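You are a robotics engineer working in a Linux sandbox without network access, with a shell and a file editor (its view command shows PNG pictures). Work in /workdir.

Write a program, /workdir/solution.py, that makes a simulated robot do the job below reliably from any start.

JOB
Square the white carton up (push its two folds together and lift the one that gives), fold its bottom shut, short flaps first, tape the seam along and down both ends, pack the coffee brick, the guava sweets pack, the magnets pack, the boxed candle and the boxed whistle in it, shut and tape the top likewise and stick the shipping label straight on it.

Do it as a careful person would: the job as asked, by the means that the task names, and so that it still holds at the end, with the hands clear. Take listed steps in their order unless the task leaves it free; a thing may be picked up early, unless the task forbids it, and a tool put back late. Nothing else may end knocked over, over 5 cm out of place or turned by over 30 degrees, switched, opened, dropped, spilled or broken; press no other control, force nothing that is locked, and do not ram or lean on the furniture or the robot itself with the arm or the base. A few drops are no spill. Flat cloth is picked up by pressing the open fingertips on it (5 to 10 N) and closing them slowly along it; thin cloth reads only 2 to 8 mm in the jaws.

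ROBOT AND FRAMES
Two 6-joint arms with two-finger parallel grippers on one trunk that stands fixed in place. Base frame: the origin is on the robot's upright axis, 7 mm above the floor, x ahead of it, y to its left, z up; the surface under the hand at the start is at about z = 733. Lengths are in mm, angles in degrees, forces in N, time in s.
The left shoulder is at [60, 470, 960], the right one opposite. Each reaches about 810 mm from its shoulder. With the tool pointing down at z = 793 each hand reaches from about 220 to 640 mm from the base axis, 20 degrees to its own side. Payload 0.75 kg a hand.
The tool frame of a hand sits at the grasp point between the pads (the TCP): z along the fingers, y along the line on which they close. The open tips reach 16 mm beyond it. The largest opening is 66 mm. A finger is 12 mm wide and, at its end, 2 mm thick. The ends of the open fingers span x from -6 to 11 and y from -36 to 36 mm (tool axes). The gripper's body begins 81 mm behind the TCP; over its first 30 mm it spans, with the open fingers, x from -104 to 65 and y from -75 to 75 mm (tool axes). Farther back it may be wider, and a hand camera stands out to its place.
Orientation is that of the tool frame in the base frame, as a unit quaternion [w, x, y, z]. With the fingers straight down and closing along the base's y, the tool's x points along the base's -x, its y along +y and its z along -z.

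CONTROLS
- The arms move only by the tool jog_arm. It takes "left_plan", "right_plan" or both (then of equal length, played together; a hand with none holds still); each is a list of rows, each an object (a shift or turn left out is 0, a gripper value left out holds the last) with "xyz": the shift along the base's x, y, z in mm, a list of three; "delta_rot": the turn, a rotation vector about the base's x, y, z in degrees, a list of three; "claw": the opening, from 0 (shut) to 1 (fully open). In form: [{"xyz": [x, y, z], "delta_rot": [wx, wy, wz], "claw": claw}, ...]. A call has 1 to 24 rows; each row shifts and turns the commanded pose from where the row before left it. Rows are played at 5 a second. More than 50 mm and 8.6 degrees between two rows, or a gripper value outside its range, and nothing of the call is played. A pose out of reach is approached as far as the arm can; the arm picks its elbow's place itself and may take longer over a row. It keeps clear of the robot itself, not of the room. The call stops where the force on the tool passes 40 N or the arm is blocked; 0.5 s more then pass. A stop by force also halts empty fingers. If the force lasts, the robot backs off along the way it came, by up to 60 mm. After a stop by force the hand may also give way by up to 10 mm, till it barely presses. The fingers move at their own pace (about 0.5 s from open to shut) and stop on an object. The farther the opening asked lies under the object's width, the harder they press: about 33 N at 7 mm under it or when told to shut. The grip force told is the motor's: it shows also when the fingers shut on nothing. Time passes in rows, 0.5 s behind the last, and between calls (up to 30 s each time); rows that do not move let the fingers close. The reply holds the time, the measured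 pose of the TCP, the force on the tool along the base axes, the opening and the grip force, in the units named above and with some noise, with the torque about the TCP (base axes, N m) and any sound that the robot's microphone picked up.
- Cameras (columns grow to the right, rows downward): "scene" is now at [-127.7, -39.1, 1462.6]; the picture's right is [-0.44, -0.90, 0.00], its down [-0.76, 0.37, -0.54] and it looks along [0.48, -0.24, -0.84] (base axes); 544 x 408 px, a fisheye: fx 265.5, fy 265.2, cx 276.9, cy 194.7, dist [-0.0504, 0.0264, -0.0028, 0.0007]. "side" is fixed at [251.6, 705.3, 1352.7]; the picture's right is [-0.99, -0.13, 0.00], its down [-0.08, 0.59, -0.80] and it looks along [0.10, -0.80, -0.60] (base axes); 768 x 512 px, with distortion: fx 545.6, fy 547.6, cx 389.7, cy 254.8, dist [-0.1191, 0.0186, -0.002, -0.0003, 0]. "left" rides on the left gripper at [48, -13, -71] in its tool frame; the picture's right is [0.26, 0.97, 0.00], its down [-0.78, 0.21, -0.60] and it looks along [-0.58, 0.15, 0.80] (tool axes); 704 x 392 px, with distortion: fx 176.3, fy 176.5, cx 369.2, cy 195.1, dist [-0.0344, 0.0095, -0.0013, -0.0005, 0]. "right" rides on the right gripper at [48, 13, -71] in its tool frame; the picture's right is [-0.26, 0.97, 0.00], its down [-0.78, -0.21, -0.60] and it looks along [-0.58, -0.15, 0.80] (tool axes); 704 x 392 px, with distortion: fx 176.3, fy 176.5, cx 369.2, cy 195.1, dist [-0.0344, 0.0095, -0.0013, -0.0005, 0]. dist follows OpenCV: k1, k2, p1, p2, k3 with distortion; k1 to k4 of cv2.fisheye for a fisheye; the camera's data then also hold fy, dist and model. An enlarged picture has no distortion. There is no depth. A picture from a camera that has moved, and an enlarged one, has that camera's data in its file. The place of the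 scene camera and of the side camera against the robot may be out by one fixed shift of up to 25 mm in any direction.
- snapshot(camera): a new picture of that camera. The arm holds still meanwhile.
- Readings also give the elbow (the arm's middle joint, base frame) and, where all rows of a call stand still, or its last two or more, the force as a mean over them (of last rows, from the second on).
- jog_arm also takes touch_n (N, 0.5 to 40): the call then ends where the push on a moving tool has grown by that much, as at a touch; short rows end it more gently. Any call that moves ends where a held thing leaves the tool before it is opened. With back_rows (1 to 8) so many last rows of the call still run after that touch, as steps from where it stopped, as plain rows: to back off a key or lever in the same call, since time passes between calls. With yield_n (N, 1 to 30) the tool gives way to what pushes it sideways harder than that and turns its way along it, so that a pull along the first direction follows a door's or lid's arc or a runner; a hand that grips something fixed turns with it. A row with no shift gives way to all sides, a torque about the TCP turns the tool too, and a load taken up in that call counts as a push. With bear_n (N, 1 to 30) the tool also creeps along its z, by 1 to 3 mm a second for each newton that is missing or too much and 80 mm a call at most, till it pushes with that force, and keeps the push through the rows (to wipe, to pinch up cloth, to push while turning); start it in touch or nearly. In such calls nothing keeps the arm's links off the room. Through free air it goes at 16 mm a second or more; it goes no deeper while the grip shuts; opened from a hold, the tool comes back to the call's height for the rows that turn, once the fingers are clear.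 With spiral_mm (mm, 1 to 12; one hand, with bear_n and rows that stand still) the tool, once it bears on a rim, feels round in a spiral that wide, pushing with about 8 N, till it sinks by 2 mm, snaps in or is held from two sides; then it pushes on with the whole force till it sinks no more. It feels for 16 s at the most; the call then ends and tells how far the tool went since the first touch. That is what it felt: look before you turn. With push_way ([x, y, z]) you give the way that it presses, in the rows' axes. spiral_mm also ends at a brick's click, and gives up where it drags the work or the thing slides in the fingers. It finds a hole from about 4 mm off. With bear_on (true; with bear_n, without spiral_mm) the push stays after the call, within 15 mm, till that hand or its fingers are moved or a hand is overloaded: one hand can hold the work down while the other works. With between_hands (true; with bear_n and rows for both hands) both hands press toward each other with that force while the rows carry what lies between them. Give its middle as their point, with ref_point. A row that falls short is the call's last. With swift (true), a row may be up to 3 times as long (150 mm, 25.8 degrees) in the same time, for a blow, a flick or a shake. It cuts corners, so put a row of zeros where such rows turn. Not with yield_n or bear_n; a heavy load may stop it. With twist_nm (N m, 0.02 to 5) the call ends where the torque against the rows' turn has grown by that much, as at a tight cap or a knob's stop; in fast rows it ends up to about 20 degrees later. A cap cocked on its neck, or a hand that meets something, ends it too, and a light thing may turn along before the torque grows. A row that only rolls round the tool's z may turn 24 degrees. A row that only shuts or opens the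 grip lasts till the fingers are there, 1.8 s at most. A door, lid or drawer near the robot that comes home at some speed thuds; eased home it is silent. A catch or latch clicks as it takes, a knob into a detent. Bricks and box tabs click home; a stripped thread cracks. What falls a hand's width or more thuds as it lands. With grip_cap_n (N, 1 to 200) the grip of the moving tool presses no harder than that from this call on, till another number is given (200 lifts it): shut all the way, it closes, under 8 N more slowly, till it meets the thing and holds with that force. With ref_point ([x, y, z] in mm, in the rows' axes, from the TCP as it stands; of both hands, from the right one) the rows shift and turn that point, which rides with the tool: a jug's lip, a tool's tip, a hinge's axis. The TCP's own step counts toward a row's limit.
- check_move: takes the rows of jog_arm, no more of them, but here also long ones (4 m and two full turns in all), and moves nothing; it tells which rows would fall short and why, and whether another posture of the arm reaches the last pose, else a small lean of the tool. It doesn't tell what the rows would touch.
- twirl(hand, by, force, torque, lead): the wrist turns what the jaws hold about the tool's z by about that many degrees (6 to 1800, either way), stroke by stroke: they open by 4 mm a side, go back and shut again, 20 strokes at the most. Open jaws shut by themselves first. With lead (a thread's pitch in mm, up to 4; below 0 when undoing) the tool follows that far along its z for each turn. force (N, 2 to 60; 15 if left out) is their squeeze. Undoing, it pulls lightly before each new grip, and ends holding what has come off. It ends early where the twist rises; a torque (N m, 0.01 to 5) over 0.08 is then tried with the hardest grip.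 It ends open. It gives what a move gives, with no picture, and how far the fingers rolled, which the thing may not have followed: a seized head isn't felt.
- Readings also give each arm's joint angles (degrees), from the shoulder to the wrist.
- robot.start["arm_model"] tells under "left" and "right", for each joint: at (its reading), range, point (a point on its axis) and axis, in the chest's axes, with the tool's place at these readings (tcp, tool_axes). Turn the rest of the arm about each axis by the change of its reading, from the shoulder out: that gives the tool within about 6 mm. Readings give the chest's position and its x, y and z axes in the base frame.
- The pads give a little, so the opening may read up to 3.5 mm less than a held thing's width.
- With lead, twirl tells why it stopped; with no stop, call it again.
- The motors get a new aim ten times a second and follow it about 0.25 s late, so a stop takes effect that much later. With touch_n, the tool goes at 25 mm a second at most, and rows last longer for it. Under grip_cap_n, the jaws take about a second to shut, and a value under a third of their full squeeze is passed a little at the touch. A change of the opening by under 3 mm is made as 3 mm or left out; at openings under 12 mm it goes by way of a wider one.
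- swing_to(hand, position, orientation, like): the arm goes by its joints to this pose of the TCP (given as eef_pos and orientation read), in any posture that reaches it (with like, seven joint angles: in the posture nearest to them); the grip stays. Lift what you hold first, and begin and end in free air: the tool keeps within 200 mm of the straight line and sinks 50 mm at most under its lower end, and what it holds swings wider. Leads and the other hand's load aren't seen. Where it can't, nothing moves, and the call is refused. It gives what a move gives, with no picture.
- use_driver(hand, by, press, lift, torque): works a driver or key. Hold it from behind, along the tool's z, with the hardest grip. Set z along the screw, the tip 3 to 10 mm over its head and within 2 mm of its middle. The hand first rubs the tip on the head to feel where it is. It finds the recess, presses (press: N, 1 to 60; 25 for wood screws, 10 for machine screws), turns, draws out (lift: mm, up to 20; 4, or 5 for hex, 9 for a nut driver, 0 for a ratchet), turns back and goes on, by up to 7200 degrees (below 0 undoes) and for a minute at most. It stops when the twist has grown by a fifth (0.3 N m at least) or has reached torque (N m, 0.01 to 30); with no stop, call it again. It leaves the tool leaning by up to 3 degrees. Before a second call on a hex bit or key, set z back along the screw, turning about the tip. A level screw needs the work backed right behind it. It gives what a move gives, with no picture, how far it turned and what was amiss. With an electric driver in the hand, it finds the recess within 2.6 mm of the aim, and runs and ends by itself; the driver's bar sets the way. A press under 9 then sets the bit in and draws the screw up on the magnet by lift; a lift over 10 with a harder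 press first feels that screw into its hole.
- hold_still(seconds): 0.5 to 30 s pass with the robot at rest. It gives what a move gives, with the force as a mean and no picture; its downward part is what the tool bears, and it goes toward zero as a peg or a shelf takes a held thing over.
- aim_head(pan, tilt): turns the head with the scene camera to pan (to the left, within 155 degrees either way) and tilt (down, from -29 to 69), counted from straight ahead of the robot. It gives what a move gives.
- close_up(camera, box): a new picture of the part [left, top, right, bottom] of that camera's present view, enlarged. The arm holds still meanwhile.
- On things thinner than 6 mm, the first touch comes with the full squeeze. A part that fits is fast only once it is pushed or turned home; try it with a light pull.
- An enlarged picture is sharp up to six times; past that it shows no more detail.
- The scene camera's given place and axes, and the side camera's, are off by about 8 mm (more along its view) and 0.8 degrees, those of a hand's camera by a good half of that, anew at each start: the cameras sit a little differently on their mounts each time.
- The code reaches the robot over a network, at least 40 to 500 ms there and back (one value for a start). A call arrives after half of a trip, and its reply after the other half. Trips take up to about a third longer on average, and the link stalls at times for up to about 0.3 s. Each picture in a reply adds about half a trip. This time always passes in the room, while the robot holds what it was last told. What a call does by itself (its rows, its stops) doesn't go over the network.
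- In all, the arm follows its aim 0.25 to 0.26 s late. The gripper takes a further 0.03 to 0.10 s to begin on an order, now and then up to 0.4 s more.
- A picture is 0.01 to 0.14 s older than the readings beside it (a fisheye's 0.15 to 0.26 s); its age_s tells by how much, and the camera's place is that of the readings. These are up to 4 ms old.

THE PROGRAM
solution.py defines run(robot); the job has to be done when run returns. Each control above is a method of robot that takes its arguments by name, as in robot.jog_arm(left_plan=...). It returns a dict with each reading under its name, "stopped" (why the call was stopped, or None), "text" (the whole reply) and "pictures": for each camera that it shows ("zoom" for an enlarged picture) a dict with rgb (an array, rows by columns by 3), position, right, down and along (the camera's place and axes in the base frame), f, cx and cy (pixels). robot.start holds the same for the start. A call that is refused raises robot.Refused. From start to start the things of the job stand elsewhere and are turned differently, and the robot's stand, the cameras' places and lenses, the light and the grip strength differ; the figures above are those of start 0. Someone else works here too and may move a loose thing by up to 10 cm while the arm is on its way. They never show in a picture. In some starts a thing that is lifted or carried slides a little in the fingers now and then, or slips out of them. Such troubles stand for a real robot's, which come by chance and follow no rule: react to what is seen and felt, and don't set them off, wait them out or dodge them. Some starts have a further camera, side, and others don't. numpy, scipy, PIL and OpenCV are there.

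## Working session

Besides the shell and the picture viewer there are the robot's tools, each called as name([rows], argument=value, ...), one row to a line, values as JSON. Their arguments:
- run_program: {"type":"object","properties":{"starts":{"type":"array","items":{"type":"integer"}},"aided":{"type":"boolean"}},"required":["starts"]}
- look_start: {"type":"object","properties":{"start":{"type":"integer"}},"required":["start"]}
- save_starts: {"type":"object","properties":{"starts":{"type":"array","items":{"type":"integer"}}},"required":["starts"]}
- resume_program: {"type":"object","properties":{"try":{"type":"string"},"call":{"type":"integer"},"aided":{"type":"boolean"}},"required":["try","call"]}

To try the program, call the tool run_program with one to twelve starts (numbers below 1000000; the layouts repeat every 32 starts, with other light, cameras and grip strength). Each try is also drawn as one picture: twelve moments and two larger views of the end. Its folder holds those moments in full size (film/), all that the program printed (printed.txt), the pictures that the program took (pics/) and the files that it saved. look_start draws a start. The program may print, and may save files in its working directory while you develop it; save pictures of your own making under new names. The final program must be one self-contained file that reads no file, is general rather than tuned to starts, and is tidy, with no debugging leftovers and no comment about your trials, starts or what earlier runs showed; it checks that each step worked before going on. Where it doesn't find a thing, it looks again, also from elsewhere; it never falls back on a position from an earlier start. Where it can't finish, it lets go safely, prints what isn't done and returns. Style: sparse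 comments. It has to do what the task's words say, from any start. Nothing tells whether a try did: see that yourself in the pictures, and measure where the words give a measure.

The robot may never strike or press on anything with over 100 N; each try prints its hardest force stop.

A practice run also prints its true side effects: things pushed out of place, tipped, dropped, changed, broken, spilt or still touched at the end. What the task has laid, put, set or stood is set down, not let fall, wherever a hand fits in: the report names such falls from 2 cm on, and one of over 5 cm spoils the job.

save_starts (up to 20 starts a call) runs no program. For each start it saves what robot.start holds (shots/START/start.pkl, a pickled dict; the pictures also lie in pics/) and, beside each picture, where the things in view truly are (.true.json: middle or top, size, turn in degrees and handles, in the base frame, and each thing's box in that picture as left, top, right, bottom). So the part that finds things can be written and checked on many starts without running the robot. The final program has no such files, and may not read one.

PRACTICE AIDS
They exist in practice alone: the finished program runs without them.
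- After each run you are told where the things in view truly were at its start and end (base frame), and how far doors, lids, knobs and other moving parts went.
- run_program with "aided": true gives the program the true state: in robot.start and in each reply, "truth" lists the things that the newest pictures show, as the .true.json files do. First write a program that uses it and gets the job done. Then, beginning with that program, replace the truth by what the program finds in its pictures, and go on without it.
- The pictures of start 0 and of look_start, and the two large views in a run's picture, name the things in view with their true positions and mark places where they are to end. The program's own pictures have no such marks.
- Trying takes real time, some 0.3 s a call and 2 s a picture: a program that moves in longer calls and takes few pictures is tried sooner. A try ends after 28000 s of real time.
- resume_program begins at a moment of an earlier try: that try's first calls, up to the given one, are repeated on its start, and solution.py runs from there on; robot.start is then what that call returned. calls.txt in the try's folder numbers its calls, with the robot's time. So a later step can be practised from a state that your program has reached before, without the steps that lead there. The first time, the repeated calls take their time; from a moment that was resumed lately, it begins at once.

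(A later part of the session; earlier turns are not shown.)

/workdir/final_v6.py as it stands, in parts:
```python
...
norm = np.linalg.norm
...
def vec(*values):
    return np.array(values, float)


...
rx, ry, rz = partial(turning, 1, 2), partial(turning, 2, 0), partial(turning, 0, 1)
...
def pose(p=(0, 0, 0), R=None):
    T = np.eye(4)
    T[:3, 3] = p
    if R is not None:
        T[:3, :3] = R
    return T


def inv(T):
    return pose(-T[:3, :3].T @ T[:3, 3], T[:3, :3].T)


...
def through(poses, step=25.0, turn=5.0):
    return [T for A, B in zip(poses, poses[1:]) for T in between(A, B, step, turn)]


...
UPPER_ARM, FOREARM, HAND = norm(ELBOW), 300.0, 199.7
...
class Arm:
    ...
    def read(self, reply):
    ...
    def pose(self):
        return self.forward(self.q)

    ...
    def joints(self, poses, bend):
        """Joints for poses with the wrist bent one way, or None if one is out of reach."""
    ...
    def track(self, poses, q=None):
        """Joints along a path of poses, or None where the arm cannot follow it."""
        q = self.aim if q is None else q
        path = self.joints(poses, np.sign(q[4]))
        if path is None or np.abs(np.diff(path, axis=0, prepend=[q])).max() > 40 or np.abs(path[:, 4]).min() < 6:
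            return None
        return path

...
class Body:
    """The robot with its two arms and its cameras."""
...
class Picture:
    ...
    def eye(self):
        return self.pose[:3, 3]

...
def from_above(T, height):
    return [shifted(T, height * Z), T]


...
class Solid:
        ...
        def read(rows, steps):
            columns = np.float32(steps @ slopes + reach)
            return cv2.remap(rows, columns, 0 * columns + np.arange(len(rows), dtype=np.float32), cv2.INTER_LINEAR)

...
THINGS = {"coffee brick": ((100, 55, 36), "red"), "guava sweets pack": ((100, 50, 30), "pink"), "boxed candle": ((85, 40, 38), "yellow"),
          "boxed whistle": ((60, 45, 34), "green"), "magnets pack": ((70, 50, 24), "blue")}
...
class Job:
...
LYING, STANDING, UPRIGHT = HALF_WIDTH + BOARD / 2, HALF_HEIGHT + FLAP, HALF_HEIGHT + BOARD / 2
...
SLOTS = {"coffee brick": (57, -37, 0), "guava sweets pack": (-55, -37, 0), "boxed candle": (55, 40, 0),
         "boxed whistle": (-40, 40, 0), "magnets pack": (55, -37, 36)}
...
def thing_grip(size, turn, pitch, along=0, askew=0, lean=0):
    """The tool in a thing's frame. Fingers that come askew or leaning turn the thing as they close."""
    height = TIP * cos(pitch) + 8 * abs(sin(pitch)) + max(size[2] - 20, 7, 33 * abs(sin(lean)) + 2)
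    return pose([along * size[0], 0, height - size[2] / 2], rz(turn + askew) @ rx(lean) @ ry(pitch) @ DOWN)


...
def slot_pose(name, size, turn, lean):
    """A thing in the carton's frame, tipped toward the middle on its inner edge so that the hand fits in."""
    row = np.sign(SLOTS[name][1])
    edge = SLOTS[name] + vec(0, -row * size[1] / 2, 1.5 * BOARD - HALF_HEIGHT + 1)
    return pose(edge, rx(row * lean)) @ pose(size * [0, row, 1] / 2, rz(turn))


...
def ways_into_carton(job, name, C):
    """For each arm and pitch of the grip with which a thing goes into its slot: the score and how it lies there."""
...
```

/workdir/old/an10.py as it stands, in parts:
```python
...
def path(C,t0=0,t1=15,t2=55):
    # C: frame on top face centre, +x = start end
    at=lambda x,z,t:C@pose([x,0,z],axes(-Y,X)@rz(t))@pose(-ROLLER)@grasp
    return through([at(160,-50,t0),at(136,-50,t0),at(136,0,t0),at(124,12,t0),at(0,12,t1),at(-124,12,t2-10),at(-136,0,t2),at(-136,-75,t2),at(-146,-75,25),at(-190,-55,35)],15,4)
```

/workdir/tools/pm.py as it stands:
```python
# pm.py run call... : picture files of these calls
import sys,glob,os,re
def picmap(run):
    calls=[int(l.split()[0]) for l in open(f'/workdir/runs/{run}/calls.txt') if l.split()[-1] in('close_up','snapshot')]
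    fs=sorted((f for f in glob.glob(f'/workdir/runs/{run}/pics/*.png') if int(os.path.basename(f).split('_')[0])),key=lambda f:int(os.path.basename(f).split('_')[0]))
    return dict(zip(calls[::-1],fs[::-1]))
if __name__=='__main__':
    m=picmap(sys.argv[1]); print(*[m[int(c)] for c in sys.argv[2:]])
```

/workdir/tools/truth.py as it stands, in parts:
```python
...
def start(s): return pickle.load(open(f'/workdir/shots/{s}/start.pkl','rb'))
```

View /workdir/view/ends.png

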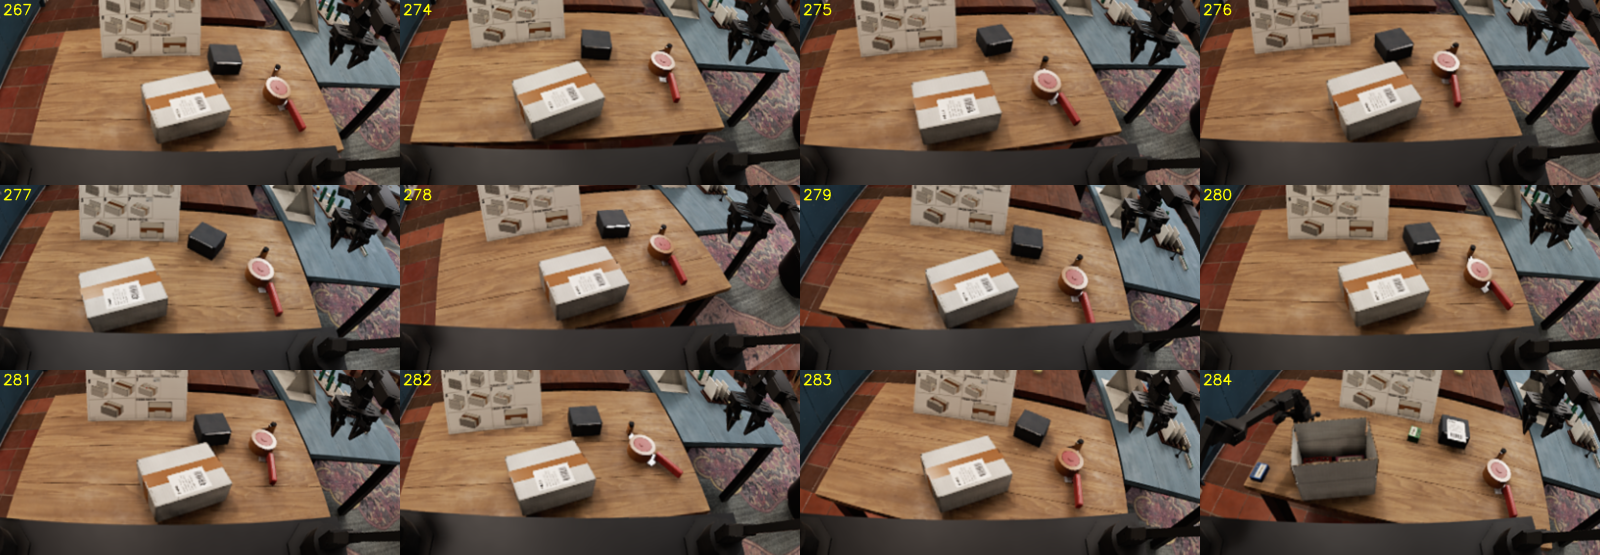

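View /workdir/view/tape.png

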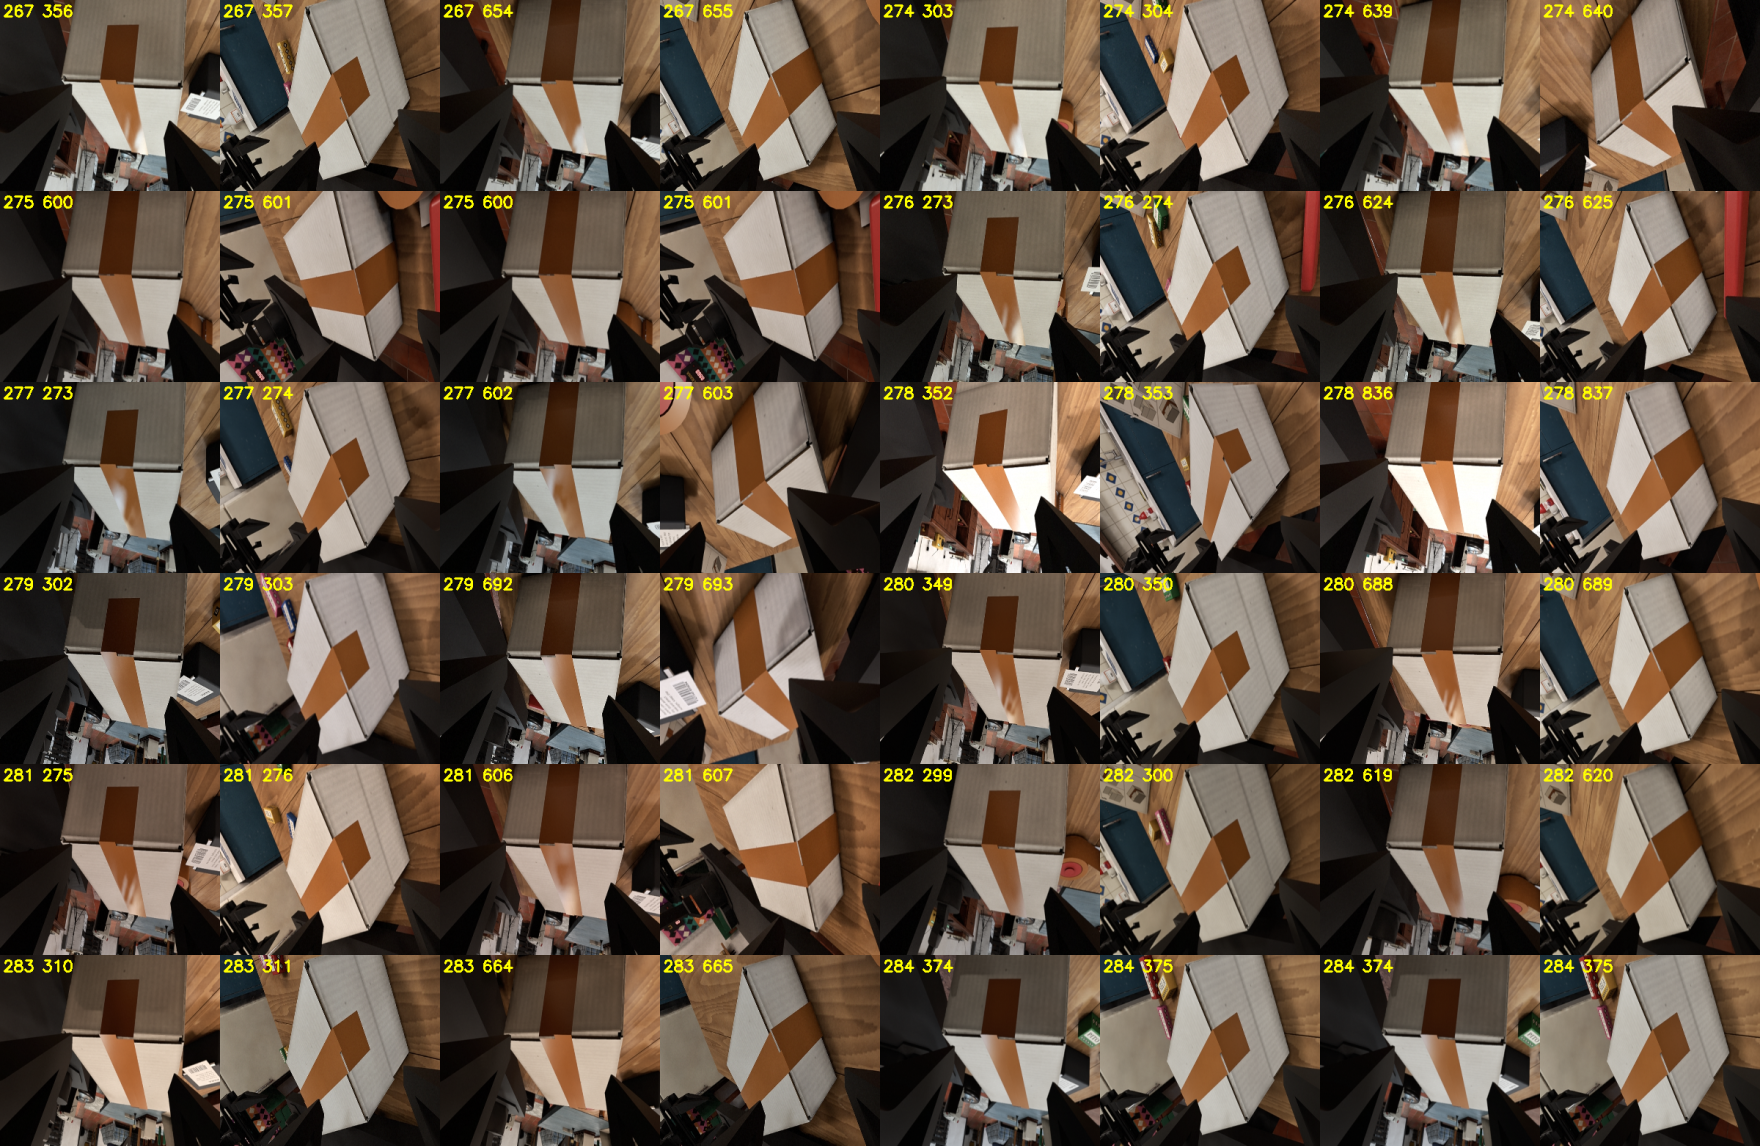

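```bash
cd /workdir && sed -n '460,600p' runs/146_start284/calls.txt | awk '{printf "%s:%s ", $1,substr($4,1,1)} END{print ""}'; python3 tools/mont.py 4 420 $(python3 tools/pm.py 146_start284 369 374 415 423 451 456 614 621 628 637 638 642); cat src/e_room.py | sed -n '1,260p'
```

```text
460:j 461:c 462:s 463:j 464:j 465:j 466:j 467:j 468:c 469:c 470:c 471:c 472:c 473:c 474:c 475:c 476:c 477:c 478:c 479:c 480:c 481:c 482:s 483:s 484:c 485:c 486:c 487:c 488:c 489:j 490:c 491:s 492:j 493:j 494:c 495:s 496:j 497:j 498:j 499:c 500:h 501:c 502:j 503:c 504:s 505:j 506:j 507:j 508:j 509:j 510:c 511:c 512:c 513:c 514:c 515:c 516:c 517:c 518:c 519:c 520:c 521:c 522:c 523:c 524:s 525:s 526:c 527:c 528:c 529:c 530:c 531:j 532:c 533:s 534:j 535:j 536:j 537:j 538:c 539:s 540:j 541:j 542:j 543:c 544:h 545:c 546:j 547:j 548:c 549:s 550:j 551:j 552:j 553:j 554:j 555:c 556:c 557:c 558:c 559:c 560:c 561:c 562:c 563:c 564:c 565:c 566:c 567:c 568:c 569:s 570:s 571:c 572:c 573:c 574:c 575:c 576:j 577:c 578:s 579:j 580:c 581:s 582:j 583:j 584:j 585:c 586:j 587:j 588:j 589:j 590:j 591:j 592:c 593:s 594:j 595:j 596:j 597:j 598:c 599:c 600:j 
# ---------------------------------------------------------------- shapes and free paths

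FINGER = np.array([(3.3 - 3.3 * k + s * (2.5 + 13.5 * k), 1 + 15 * k, 14 - 64 * k, 2.2 + 8.3 * k)
                   for k in (0, 0.1, 0.22, 0.38, 0.56, 0.77, 1) for s in (-1, 1)] + [(-9, 17, -68, 12), (9, 17, -68, 12)])
PALM = np.array([(0, y, -90, 19) for y in (-62, -38, -13, 13, 38, 62)]
                + [(-12, 0, -115, 33), (-52, 0, -128, 18), (-89, 0, -119, 30), (0, 0, -160, 36), (0, 0, -200, 40)])
LENS = np.array([(53, -13, -85, 13), (32, -8, -88, 9)])
PLATFORM = (pose([-70, 0, 803]), vec(500, 1400, 60))
ARM_BASES = [(pose([60, y, 873]), vec(180, 180, 80)) for y in (-470, 470)]


def arm_spheres(arm, q, width, bare=False):
    """Centres and radii of spheres that cover the arm, its hand and what it holds, for each row of joints."""
    _, elbow, _, wrist, T = arm.chain(np.atleast_2d(q))
    finger = FINGER + [0, width / 2, 0, 0]
    hand = np.vstack([finger, finger * [1, -1, 1, 1], PALM, LENS * [1, arm.side, 1, 1], Arm.held if bare else arm.held])
    links = np.r_[np.linspace(wrist, elbow, 8)[1:], np.linspace(elbow, arm.shoulder, 6)[1:4]].swapaxes(0, 1)
    centres = hand[:, :3] @ T[:, :3, :3].swapaxes(1, 2) + T[:, None, :3, 3]
    return np.hstack([centres, links]), np.r_[hand[:, 3], [38] * 4, [50] * 6]


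def gaps(centres, radii, boxes):
    """Distance of each sphere from the nearest box (pose, size), as far as it matters."""
    points, least = centres.reshape(-1, 3), np.full(centres.size // 3, 110.0)
    for T, size in boxes:
        near = ((points - T[:3, 3]) ** 2) @ np.ones(3) < (norm(size) / 2 + 110) ** 2
        d = np.abs(T[:3, :3].T @ (points[near] - T[:3, 3]).T) - size[:, None] / 2
        least[near] = np.minimum(least[near], norm(np.maximum(d, 0), axis=0) + np.minimum(d.max(0), 0))
    return least.reshape(centres.shape[:-1]) - radii


def lowest(boxes):
    return min(apply(T, box_corners(size))[:, 2].min() for T, size in boxes)


def gap_between(a, b):
    """The least distance of two sets of spheres, row by row."""
    squares = (a[0] ** 2).sum(2)[:, :, None] + (b[0] ** 2).sum(2)[:, None] - 2 * a[0] @ b[0].swapaxes(1, 2)
    return (np.sqrt(np.abs(squares)) - a[1][:, None] - b[1]).min((1, 2))


HALF_LENGTH, HALF_WIDTH, HALF_HEIGHT, FLAP, BOARD = 122.0, 87.0, 50.5, 86.5, 4.0


def hinge(k, end=1, skew=0):
    """Frame of a flap's hinge in the carton's (x along, z to the upper end): x out of the wall, z along the unfolded flap.

    Flaps 0 and 2 are the short ones. The carton is square at a skew of 0 and flat at 88."""
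    if k % 2:
        wall = pose((2 - k) * (rz(-skew) @ vec(0, HALF_WIDTH - 2, 0) + 2 * Y), rz(90 * k))
    else:
        wall = pose((1 - k) * HALF_LENGTH * X, rz(90 * k - skew))
    return wall @ pose(R=rx(90 - 90 * end)) @ pose((HALF_HEIGHT if k % 2 else HALF_HEIGHT - BOARD) * Z)


def carton_boxes(C, upper=(0, 0, 0, 0), lower=(0, 0, 0, 0), skew=0):
    boxes = []
    for k in range(4):
        span = 2 * (HALF_LENGTH if k % 2 else HALF_WIDTH)
        top = hinge(k, 1, skew)
        boxes.append((C @ top @ pose(-top[2, 3] * Z), vec(BOARD, span + BOARD, 2 * top[2, 3])))
        for end, folds in ((1, upper), (-1, lower)):
            boxes.append((C @ hinge(k, end, skew) @ pose(R=ry(-folds[k])) @ pose(FLAP / 2 * Z), vec(BOARD, span - 10, FLAP)))
    return boxes


def pointing(head, pitch, roll=0):
    """Tool axes for fingers that point along a heading and down by a pitch; unrolled, the small camera is below."""
    return rz(head) @ ry(90 + pitch) @ rz(roll)


def fingertip(point, R, y=0.0):
    return pose(point, R) @ pose([-3.3, -y, -TIP])


def backed(T, by):
    return T @ pose([0, 0, -by])


def from_above(T, height):
    return [shifted(T, height * Z), T]


def joint_distance(a, b):
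    return norm((a - b) * vec(1.3, 1.3, 1.2, 0.8, 0.8, 0.7), axis=-1)


def free_path(arm, goal, boxes, other, width, margin):
    """Corners of a path by the joints that keeps clear of the boxes and of the other arm's spheres."""

    def clearance(q):
        spheres = arm_spheres(arm, q, width)
        return np.minimum(gaps(*spheres, boxes).min(1), gap_between(spheres, other) - 20)

    def clear(a, b):
        line = np.array(joint_line(a, b, 2))
        needed = np.minimum(margin, np.min([c - 3 + joint_distance(line, end) for end, c in ends], 0))
        return all(np.all(clearance(line[::k]) > needed[::k]) for k in (8, 1))

    def near(q):
        if random.random() < 0.5:
            return q + random.normal(size=6) * vec(15, 12, 15, 30, 25, 30) + random.random() * (PARKED - q) * [0.5, 1, 1, 0, 0, 0]
        T = arm.forward(q)
        away = random.uniform(0, 130) * Z - random.uniform(0, 110) * T[:3, 2] + random.normal(size=3) * 12
        path = arm.track(between(T, shifted(T, away)), q)
        return q if path is None else path[-1]

    def straightened(path):
        corners = [path[0]]
        while len(path) > 1:
            path = path[next(i for i in range(len(path) - 1, 0, -1) if i == 1 or clear(path[0], path[i])):]
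            corners.append(path[0])
        return np.array(corners)

    random = np.random.default_rng(0)
    ends = [(q, clearance(q)) for q in (arm.aim, goal)]
    if clear(arm.aim, goal):
        return [goal]
    trees, paths = ([[arm.aim]], [[goal]]), []
    for k in range(600):
        mine, theirs = trees[k % 2], trees[1 - k % 2]
        path = mine[random.integers(len(mine))]
        q = near(path[-1])
        if arm.allows(q) and max(q[4] * np.sign(end[4]) for end, _ in ends) > 20 and clear(path[-1], q):
            mine.append(path + [q])
            nearest = sorted(theirs, key=lambda p: joint_distance(p[-1], q))[:3]
            paths += [straightened((mine[-1] + rest[::-1])[::1 - 2 * (k % 2)]) for rest in nearest if clear(q, rest[-1])][:1]
        if len(paths) > (7 if len(arm.held) else 1):
            break
    return list(min(paths, key=lambda p: joint_distance(p[1:], p[:-1]).sum())[1:]) if paths else None


def travel(body, boxes, *goals):
    """Takes arms to (arm, joints, opening) through free air, together where they do not meet."""
    for margin, order in itertools.product((25, 15, 8), (goals, goals[::-1])[:len(goals)]):
        at = {a: (a.aim, a.width) for a in body.arms}
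        strokes = []
        for arm, goal, width in order:
            widest = max(arm.width, width or 0)
            corners = free_path(arm, goal, boxes, arm_spheres(body.other(arm), *at[body.other(arm)]), widest, margin)
            if corners is None:
                break
            rows = [q for a, b in zip([arm.aim] + corners, corners) for q in joint_line(a, b, 4.5 if arm.load else 6.5) + [b]]
            late = np.linspace(-1, 2, len(rows)) > 0
            strokes.append(Stroke(arm, rows, None if width is None else np.where(late, width, arm.opening)))
            at[arm] = goal, widest
        else:
            break
    else:
        raise Failed("no free way for the " + " and ".join(g[0].name for g in goals) + " arm")
    flips = any(s.arm.aim[4] * q[4] < 0 for s in strokes for q in s.joints)
    if len(strokes) == 2 and not flips and all(
            gap_between(*[arm_spheres(s.arm, s.joints[min(i, len(s.joints) - 1)], OPENING) for s in strokes])[0] > 50
            for i in range(max(len(s.joints) for s in strokes))):
        body.play(*strokes)
        return
    for s in strokes:
        bends = [np.sign(q[4]) * (abs(q[4]) > 14 or q is s.joints[-1]) for q in s.joints]
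        for bend, rows in itertools.groupby(range(len(bends)), bends.__getitem__):
            rows = list(rows)
            if bend * s.arm.aim[4] < 0:
                body.swing(s.arm, s.joints[rows[0]])
            if bend:
                body.play(Stroke(s.arm, [s.joints[i] for i in rows], None if s.widths is None else s.widths[rows]))


def entry(arm, poses):
    """Joints at the first of these poses from which the arm can follow them all, or None."""
    path = [poses[0]] + through(poses)
    tracks = [np.array(t) for t in (arm.track(path, q) for q in arm.postures(poses[0])) if t is not None]

    def cost(t):
        return joint_distance(t[0], arm.aim) + 20 * max(0, np.abs(t[:, [3, 5]]).max() - 155)

    return min(tracks, key=cost)[0] if tracks else None


def ease(arm, joints, boxes, width, others=(), touching=()):
    """Scores a path: clear of boxes, the other arm's spheres, the joints' limits and the straight wrist.

    The fingertips may meet the `touching` boxes."""
    some = joints[np.unique(np.linspace(0, len(joints) - 1, 9).astype(int))]
    centres, radii = arm_spheres(arm, some, width)
    clear = min(15, gaps(centres, radii, boxes).min(), gaps(centres[:, radii > 8], radii[radii > 8], touching).min(),
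                *[gap_between((centres, radii), other).min() - 5 for other in others])
    if gaps(centres, radii, [PLATFORM]).min() < 30:  # the robot keeps off its platform by the motors' readings
        clear = min(clear, gaps(*arm_spheres(arm, some - arm.error, width, bare=True), [PLATFORM]).min() - 5)
    read = joints - arm.error
    room = np.minimum(read - JOINT_MIN - [0, 0, 5, 0, 0, 0], JOINT_MAX - read).min()
    straight = np.abs(joints[:, 4]).min()
    return (clear + 0.6 * min(room - 12, 0) + 3 * min(room - 2, 0) + 0.6 * min(straight - 22, 0)
            - 3 * (joints[0, 4] * arm.aim[4] < 0) - 0.01 * joint_distance(joints[0], arm.aim))


def ranked(arm, plan, choices, *surroundings, **more):
    """Score, arguments and first joints of each way to follow the poses that plan() gives, the easiest first."""
    found = []
    for choice in itertools.product(*choices):
        poses = plan(*choice)
        for q in arm.postures(poses[0]):
            joints = arm.track([poses[0]] + through(poses, 50, 12), q)
            if joints is not None:
                found.append((ease(arm, joints, *surroundings, **more), choice, q))
    return sorted(found, key=lambda f: -f[0])


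def easiest(arm, plan, choices, *surroundings, enough=np.inf):
    """Of ways that are easy enough, the one with the smallest arguments is taken."""
    found = ranked(arm, plan, choices, *surroundings)
    if not found or found[0][0] < -22:
        raise NoWay(f"the {arm.name} arm lacks reach or room")
    score, choice, q = max(found, key=lambda way: (min(way[0], enough), -norm(way[1])))
    log("easiest", arm.name, choice, score, ii(q), worst(arm, arm.track(plan(*choice)[:1] + through(plan(*choice), 50, 12), q), *surroundings[:2]))
    return choice, q
```

View /workdir/view/m.png

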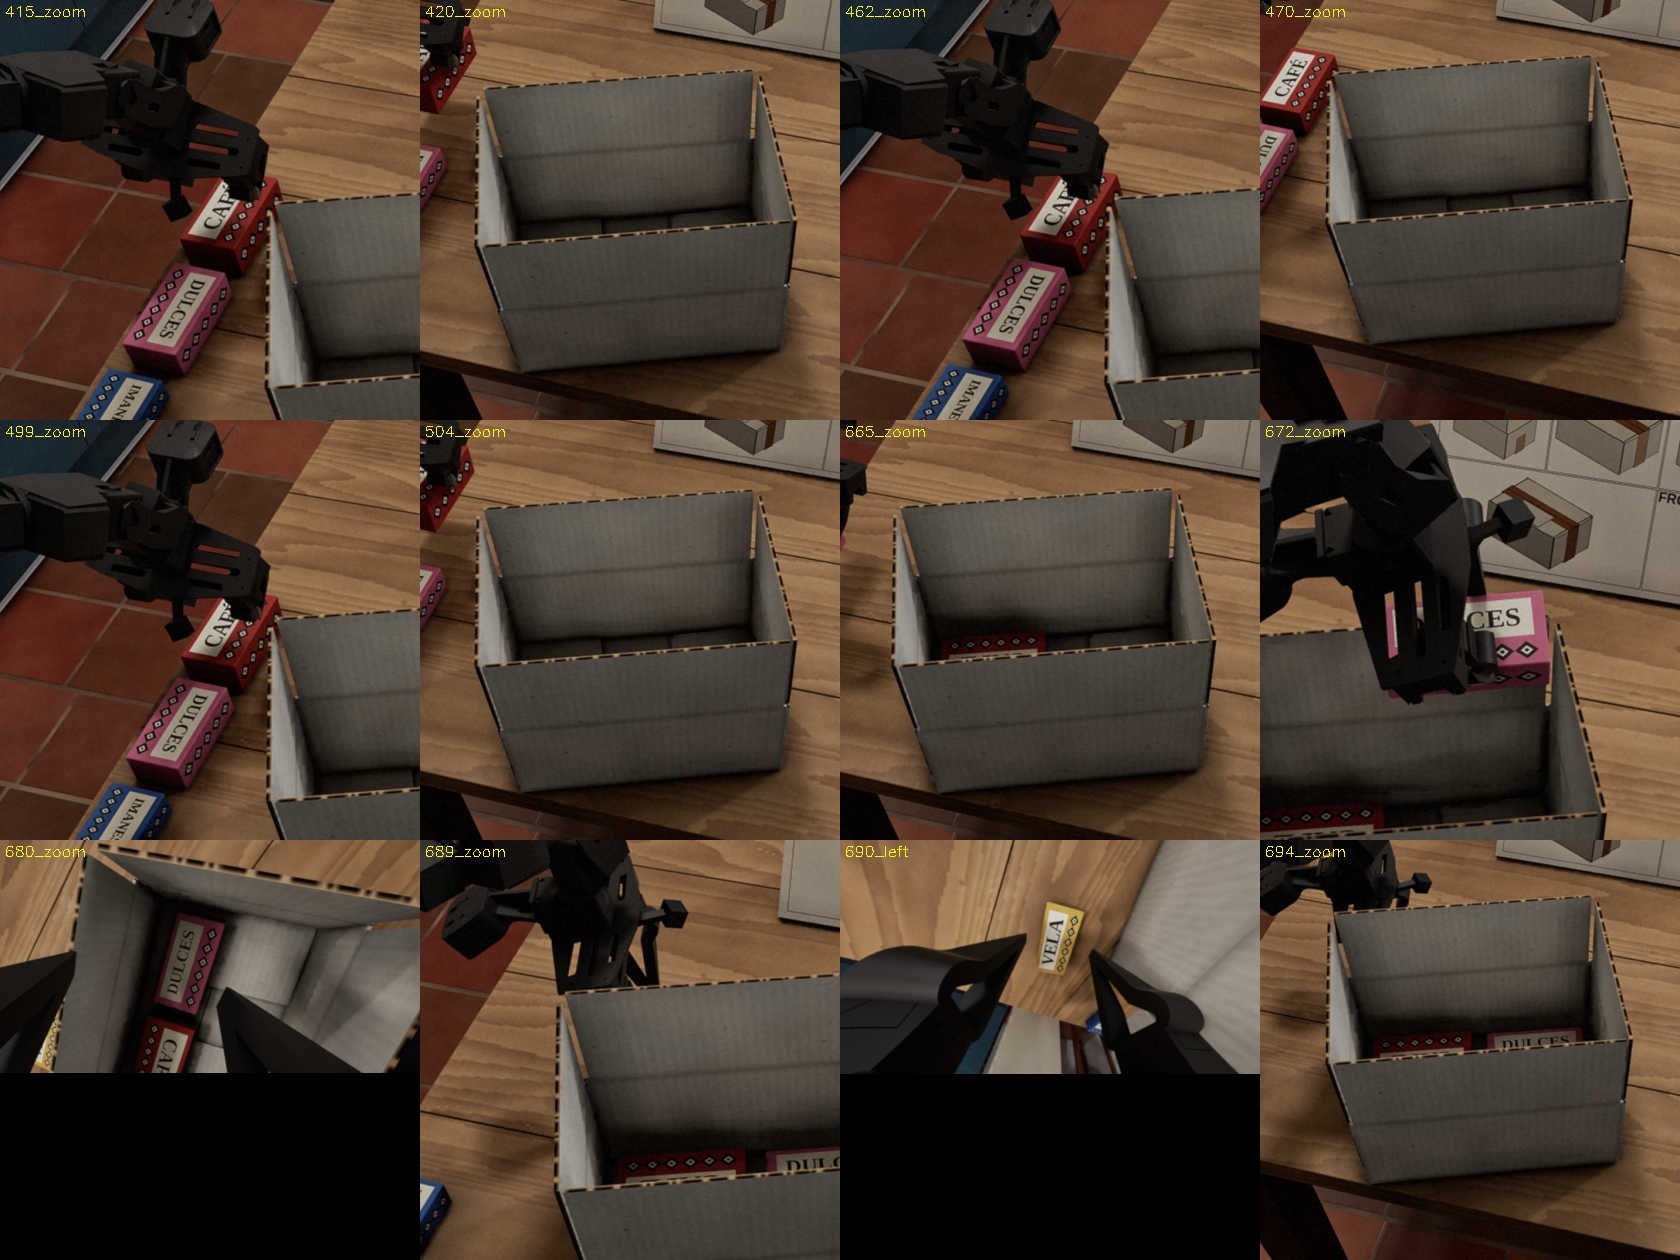

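```bash
cd /workdir && cat tools/build.py; ls exp; cat exp/e7* | head -60
```

```text
import os,sys,glob,base64,re
src='\n\n'.join(open(f).read() for f in sorted(glob.glob('/workdir/src/*.py')))
res='None'
if len(sys.argv)>2:
    f=sorted(glob.glob(f'/workdir/runs/{sys.argv[2]+("" if "start" in sys.argv[2] else "*")}/ck_{sys.argv[3]}_*.pkl'))[0]; n=int(re.findall(r'_(\d+).pkl',f)[0])
    res='(%r,%d)'%(base64.b64encode(open(f,'rb').read()).decode(),n); print('resume',f.split('/')[3],n,len(res))
out=src+open('/workdir/exp/harness.py').read()+open('/workdir/exp/lib1.py').read()+open(f'/workdir/exp/{sys.argv[1]}.py').read()+'\nDROP=[%s]'%os.environ.get('DROP','')+'\nTRIES=%s\nSTOP=%s\nRESUME='%(os.environ.get('TRIES',3),os.environ.get('STOP','len(STEPS)'))+res+'\n'
compile(out,'solution.py','exec'); open('/workdir/solution.py','w').write(out)
drop.py
e1.py
e2.py
e3.py
e4.py
e5.py
e6.py
e7.py
full.py
harness.py
lib1.py
probe.py
def main(robot,st):
    b,job,k=st; resync(b,robot)
    for a in b.arms: a.opening=OPENING
    job.skew=2; job.upper=vec(89,52,89,52); job.lower=np.zeros(4); job.carton=pose([382,-181,job.table+STANDING],rz(107)); job.things={}; job.overview=[]
    job.gun=pose([700,-637,job.table],rz(90)); job.see_carton(); job.see_gun(anywhere=True); log('GUN',ii(offset(job.gun_home,job.gun)))
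    if STOP==2:
        spin_gun(job); job.park(); job.see_gun(*b.arms,anywhere=True); log('GUN',ii(offset(job.gun_home,job.gun)))
    attempt(job,lambda j:ready_gun(j,35),3); log('GUN',ii(offset(job.gun_home,job.gun)))
```

```bash
cd /workdir && cp -r src src_backup_6
cat > /tmp/q.py <<'E'
import json,sys
exec(open('/workdir/final_v6.py').read())
import pickle,glob
np.set_printoptions(precision=1,suppress=True,linewidth=200)
st=pickle.load(open(sorted(glob.glob('/workdir/shots/*/start.pkl'))[0],'rb'))
class R: start=st
b=Body(R); a=b.left
sys.path.insert(0,'/workdir/tools')
from pm import picmap
m=picmap('146_start284')
for c in (370,380,416,452,462,495,539,581,632,638):
    j=json.load(open(m[c][:-3]+'json'))
    P=pose(j['position'],np.c_[j['right'],j['down'],j['along']])
    T=P@inv(b.on_tool['left'])
    w=T[:3,3]-HAND*T[:3,2]-a.shoulder
    print(c,m[c][-12:],T[:3,3],T[:3,2]*100,'d',round(norm(w),1),round(norm(w+36*Z),1),[a.joints([T],k) for k in (1,-1)])
job=Job(b,737.)
for name in SLOTS:
    job.things[name]=(np.eye(4),vec(*THINGS[name][0]))
C=pose([401,60,737+UPRIGHT],rz(96))
for name in ('coffee brick','boxed candle'):
  size=job.things[name][1]
  for (arm,pitch),(s,lie,q) in ways_into_carton(job,name,C).items():
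    Ts=from_above(C@slot_pose(name,size,*lie)@thing_grip(size,0,pitch),200)
    print(name,arm.name,pitch,round(s,1),lie,q,[round(norm(T[:3,3]-HAND*T[:3,2]-arm.shoulder)) for T in Ts], arm.track(through(Ts),q)[-1])
E
python3 /tmp/q.py
```

```text
370 416_left.png [634.7 287.1 802.9] [ 46.   -9.4 -88.3] d 510.3 512.9 [array([[18.8, 44.3, 76.5, -6.5, 31.5,  5.7]]), None]
380 426_left.png [635.1 287.3 836.8] [ 45.7  -9.6 -88.4] d 513.5 518.4 [array([[18.7, 41.1, 75.3, -5.4, 36. ,  4.2]]), None]
416 463_left.png [632.7 287.7 800.6] [ 45.5  -9.1 -88.6] d 509.3 511.8 [array([[18.8, 44.4, 76.8, -6.7, 31.6,  6.5]]), None]
452 500_left.png [630.5 286.6 802.1] [ 46.1  -9.6 -88.2] d 506.2 508.7 [array([[18.9, 43.7, 77.9, -6.7, 30.6,  6. ]]), None]
462 510_left.png [632.5 287.1 835.8] [ 45.4  -9.6 -88.6] d 511.5 516.5 [array([[18.8, 40.8, 76. , -5.4, 35.8,  4.6]]), None]
495 543_left.png [627.9 285.4 803. ] [ 46.2 -10.1 -88.1] d 503.6 506.3 [array([[19.1, 43.2, 78.8, -6.4, 30.1,  5.7]]), None]
539 588_left.png [626.  287.  801.5] [ 45.7  -9.3 -88.4] d 502.6 505.2 [array([[19.1, 43.1, 79.1, -7. , 30.3,  6.8]]), None]
581 631_left.png [624.  287.9 802.8] [ 46.   -9.6 -88.3] d 499.8 502.4 [array([[19. , 42.5, 80.1, -6.9, 29.7,  6.7]]), None]
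632 684_left.png [574.3 174.8 847.7] [ -0.5 -13.1 -99.1] d 587.7 594.0 [array([[ 27.6,  56.4,  39.4,   6.9,  81. , 116.7]]), None]
638 690_left.png [577.9 165.9 808. ] [ -2.5 -13.1 -99.1] d 593.9 597.8 [array([[ 28. ,  63.1,  34. ,   7.4,  80.7, 115.6]]), None]
coffee brick left -30 2.3 (0, 19) [ 55.5  45.   41.1 -31.4 111.1 149.6] [585, 554] [ 55.5  56.   59.2 -29.2  85.8 164.3]
coffee brick left 0 -3.6 (180, 19) [ 50.4  21.8  76.3 -16.6  71.8 -29.7] [511, 464] [ 50.4  37.5  91.3 -23.5  42.9 -17.4]
coffee brick left 10 3.4 (180, 16) [ 51.4  29.6  63.6 -18.8  87.  -30.1] [544, 500] [ 51.4  43.1  80.1 -22.1  58.9 -19.3]
coffee brick left 20 3.6 (180, 19) [ 54.3  35.8  55.1 -26.   97.6 -27.9] [562, 524] [ 54.3  48.4  71.6 -27.3  71.4 -14.9]
coffee brick left 30 3.3 (180, 19) [ 55.5  45.   41.1 -31.4 111.1 -30.4] [585, 554] [ 55.5  56.   59.2 -29.2  85.8 -15.7]
boxed candle left 0 -1.7 (180, 16) [ 44.4  30.7  61.5  12.4  98.  -39. ] [549, 504] [ 44.4  43.7  78.5  13.2  68.7 -45.6]
boxed candle left 10 3.1 (180, 19) [ 45.8  40.2  45.8   9.1 113.5 -37.7] [578, 538] [ 45.8  50.5  65.8   8.4  83.5 -42.3]
```

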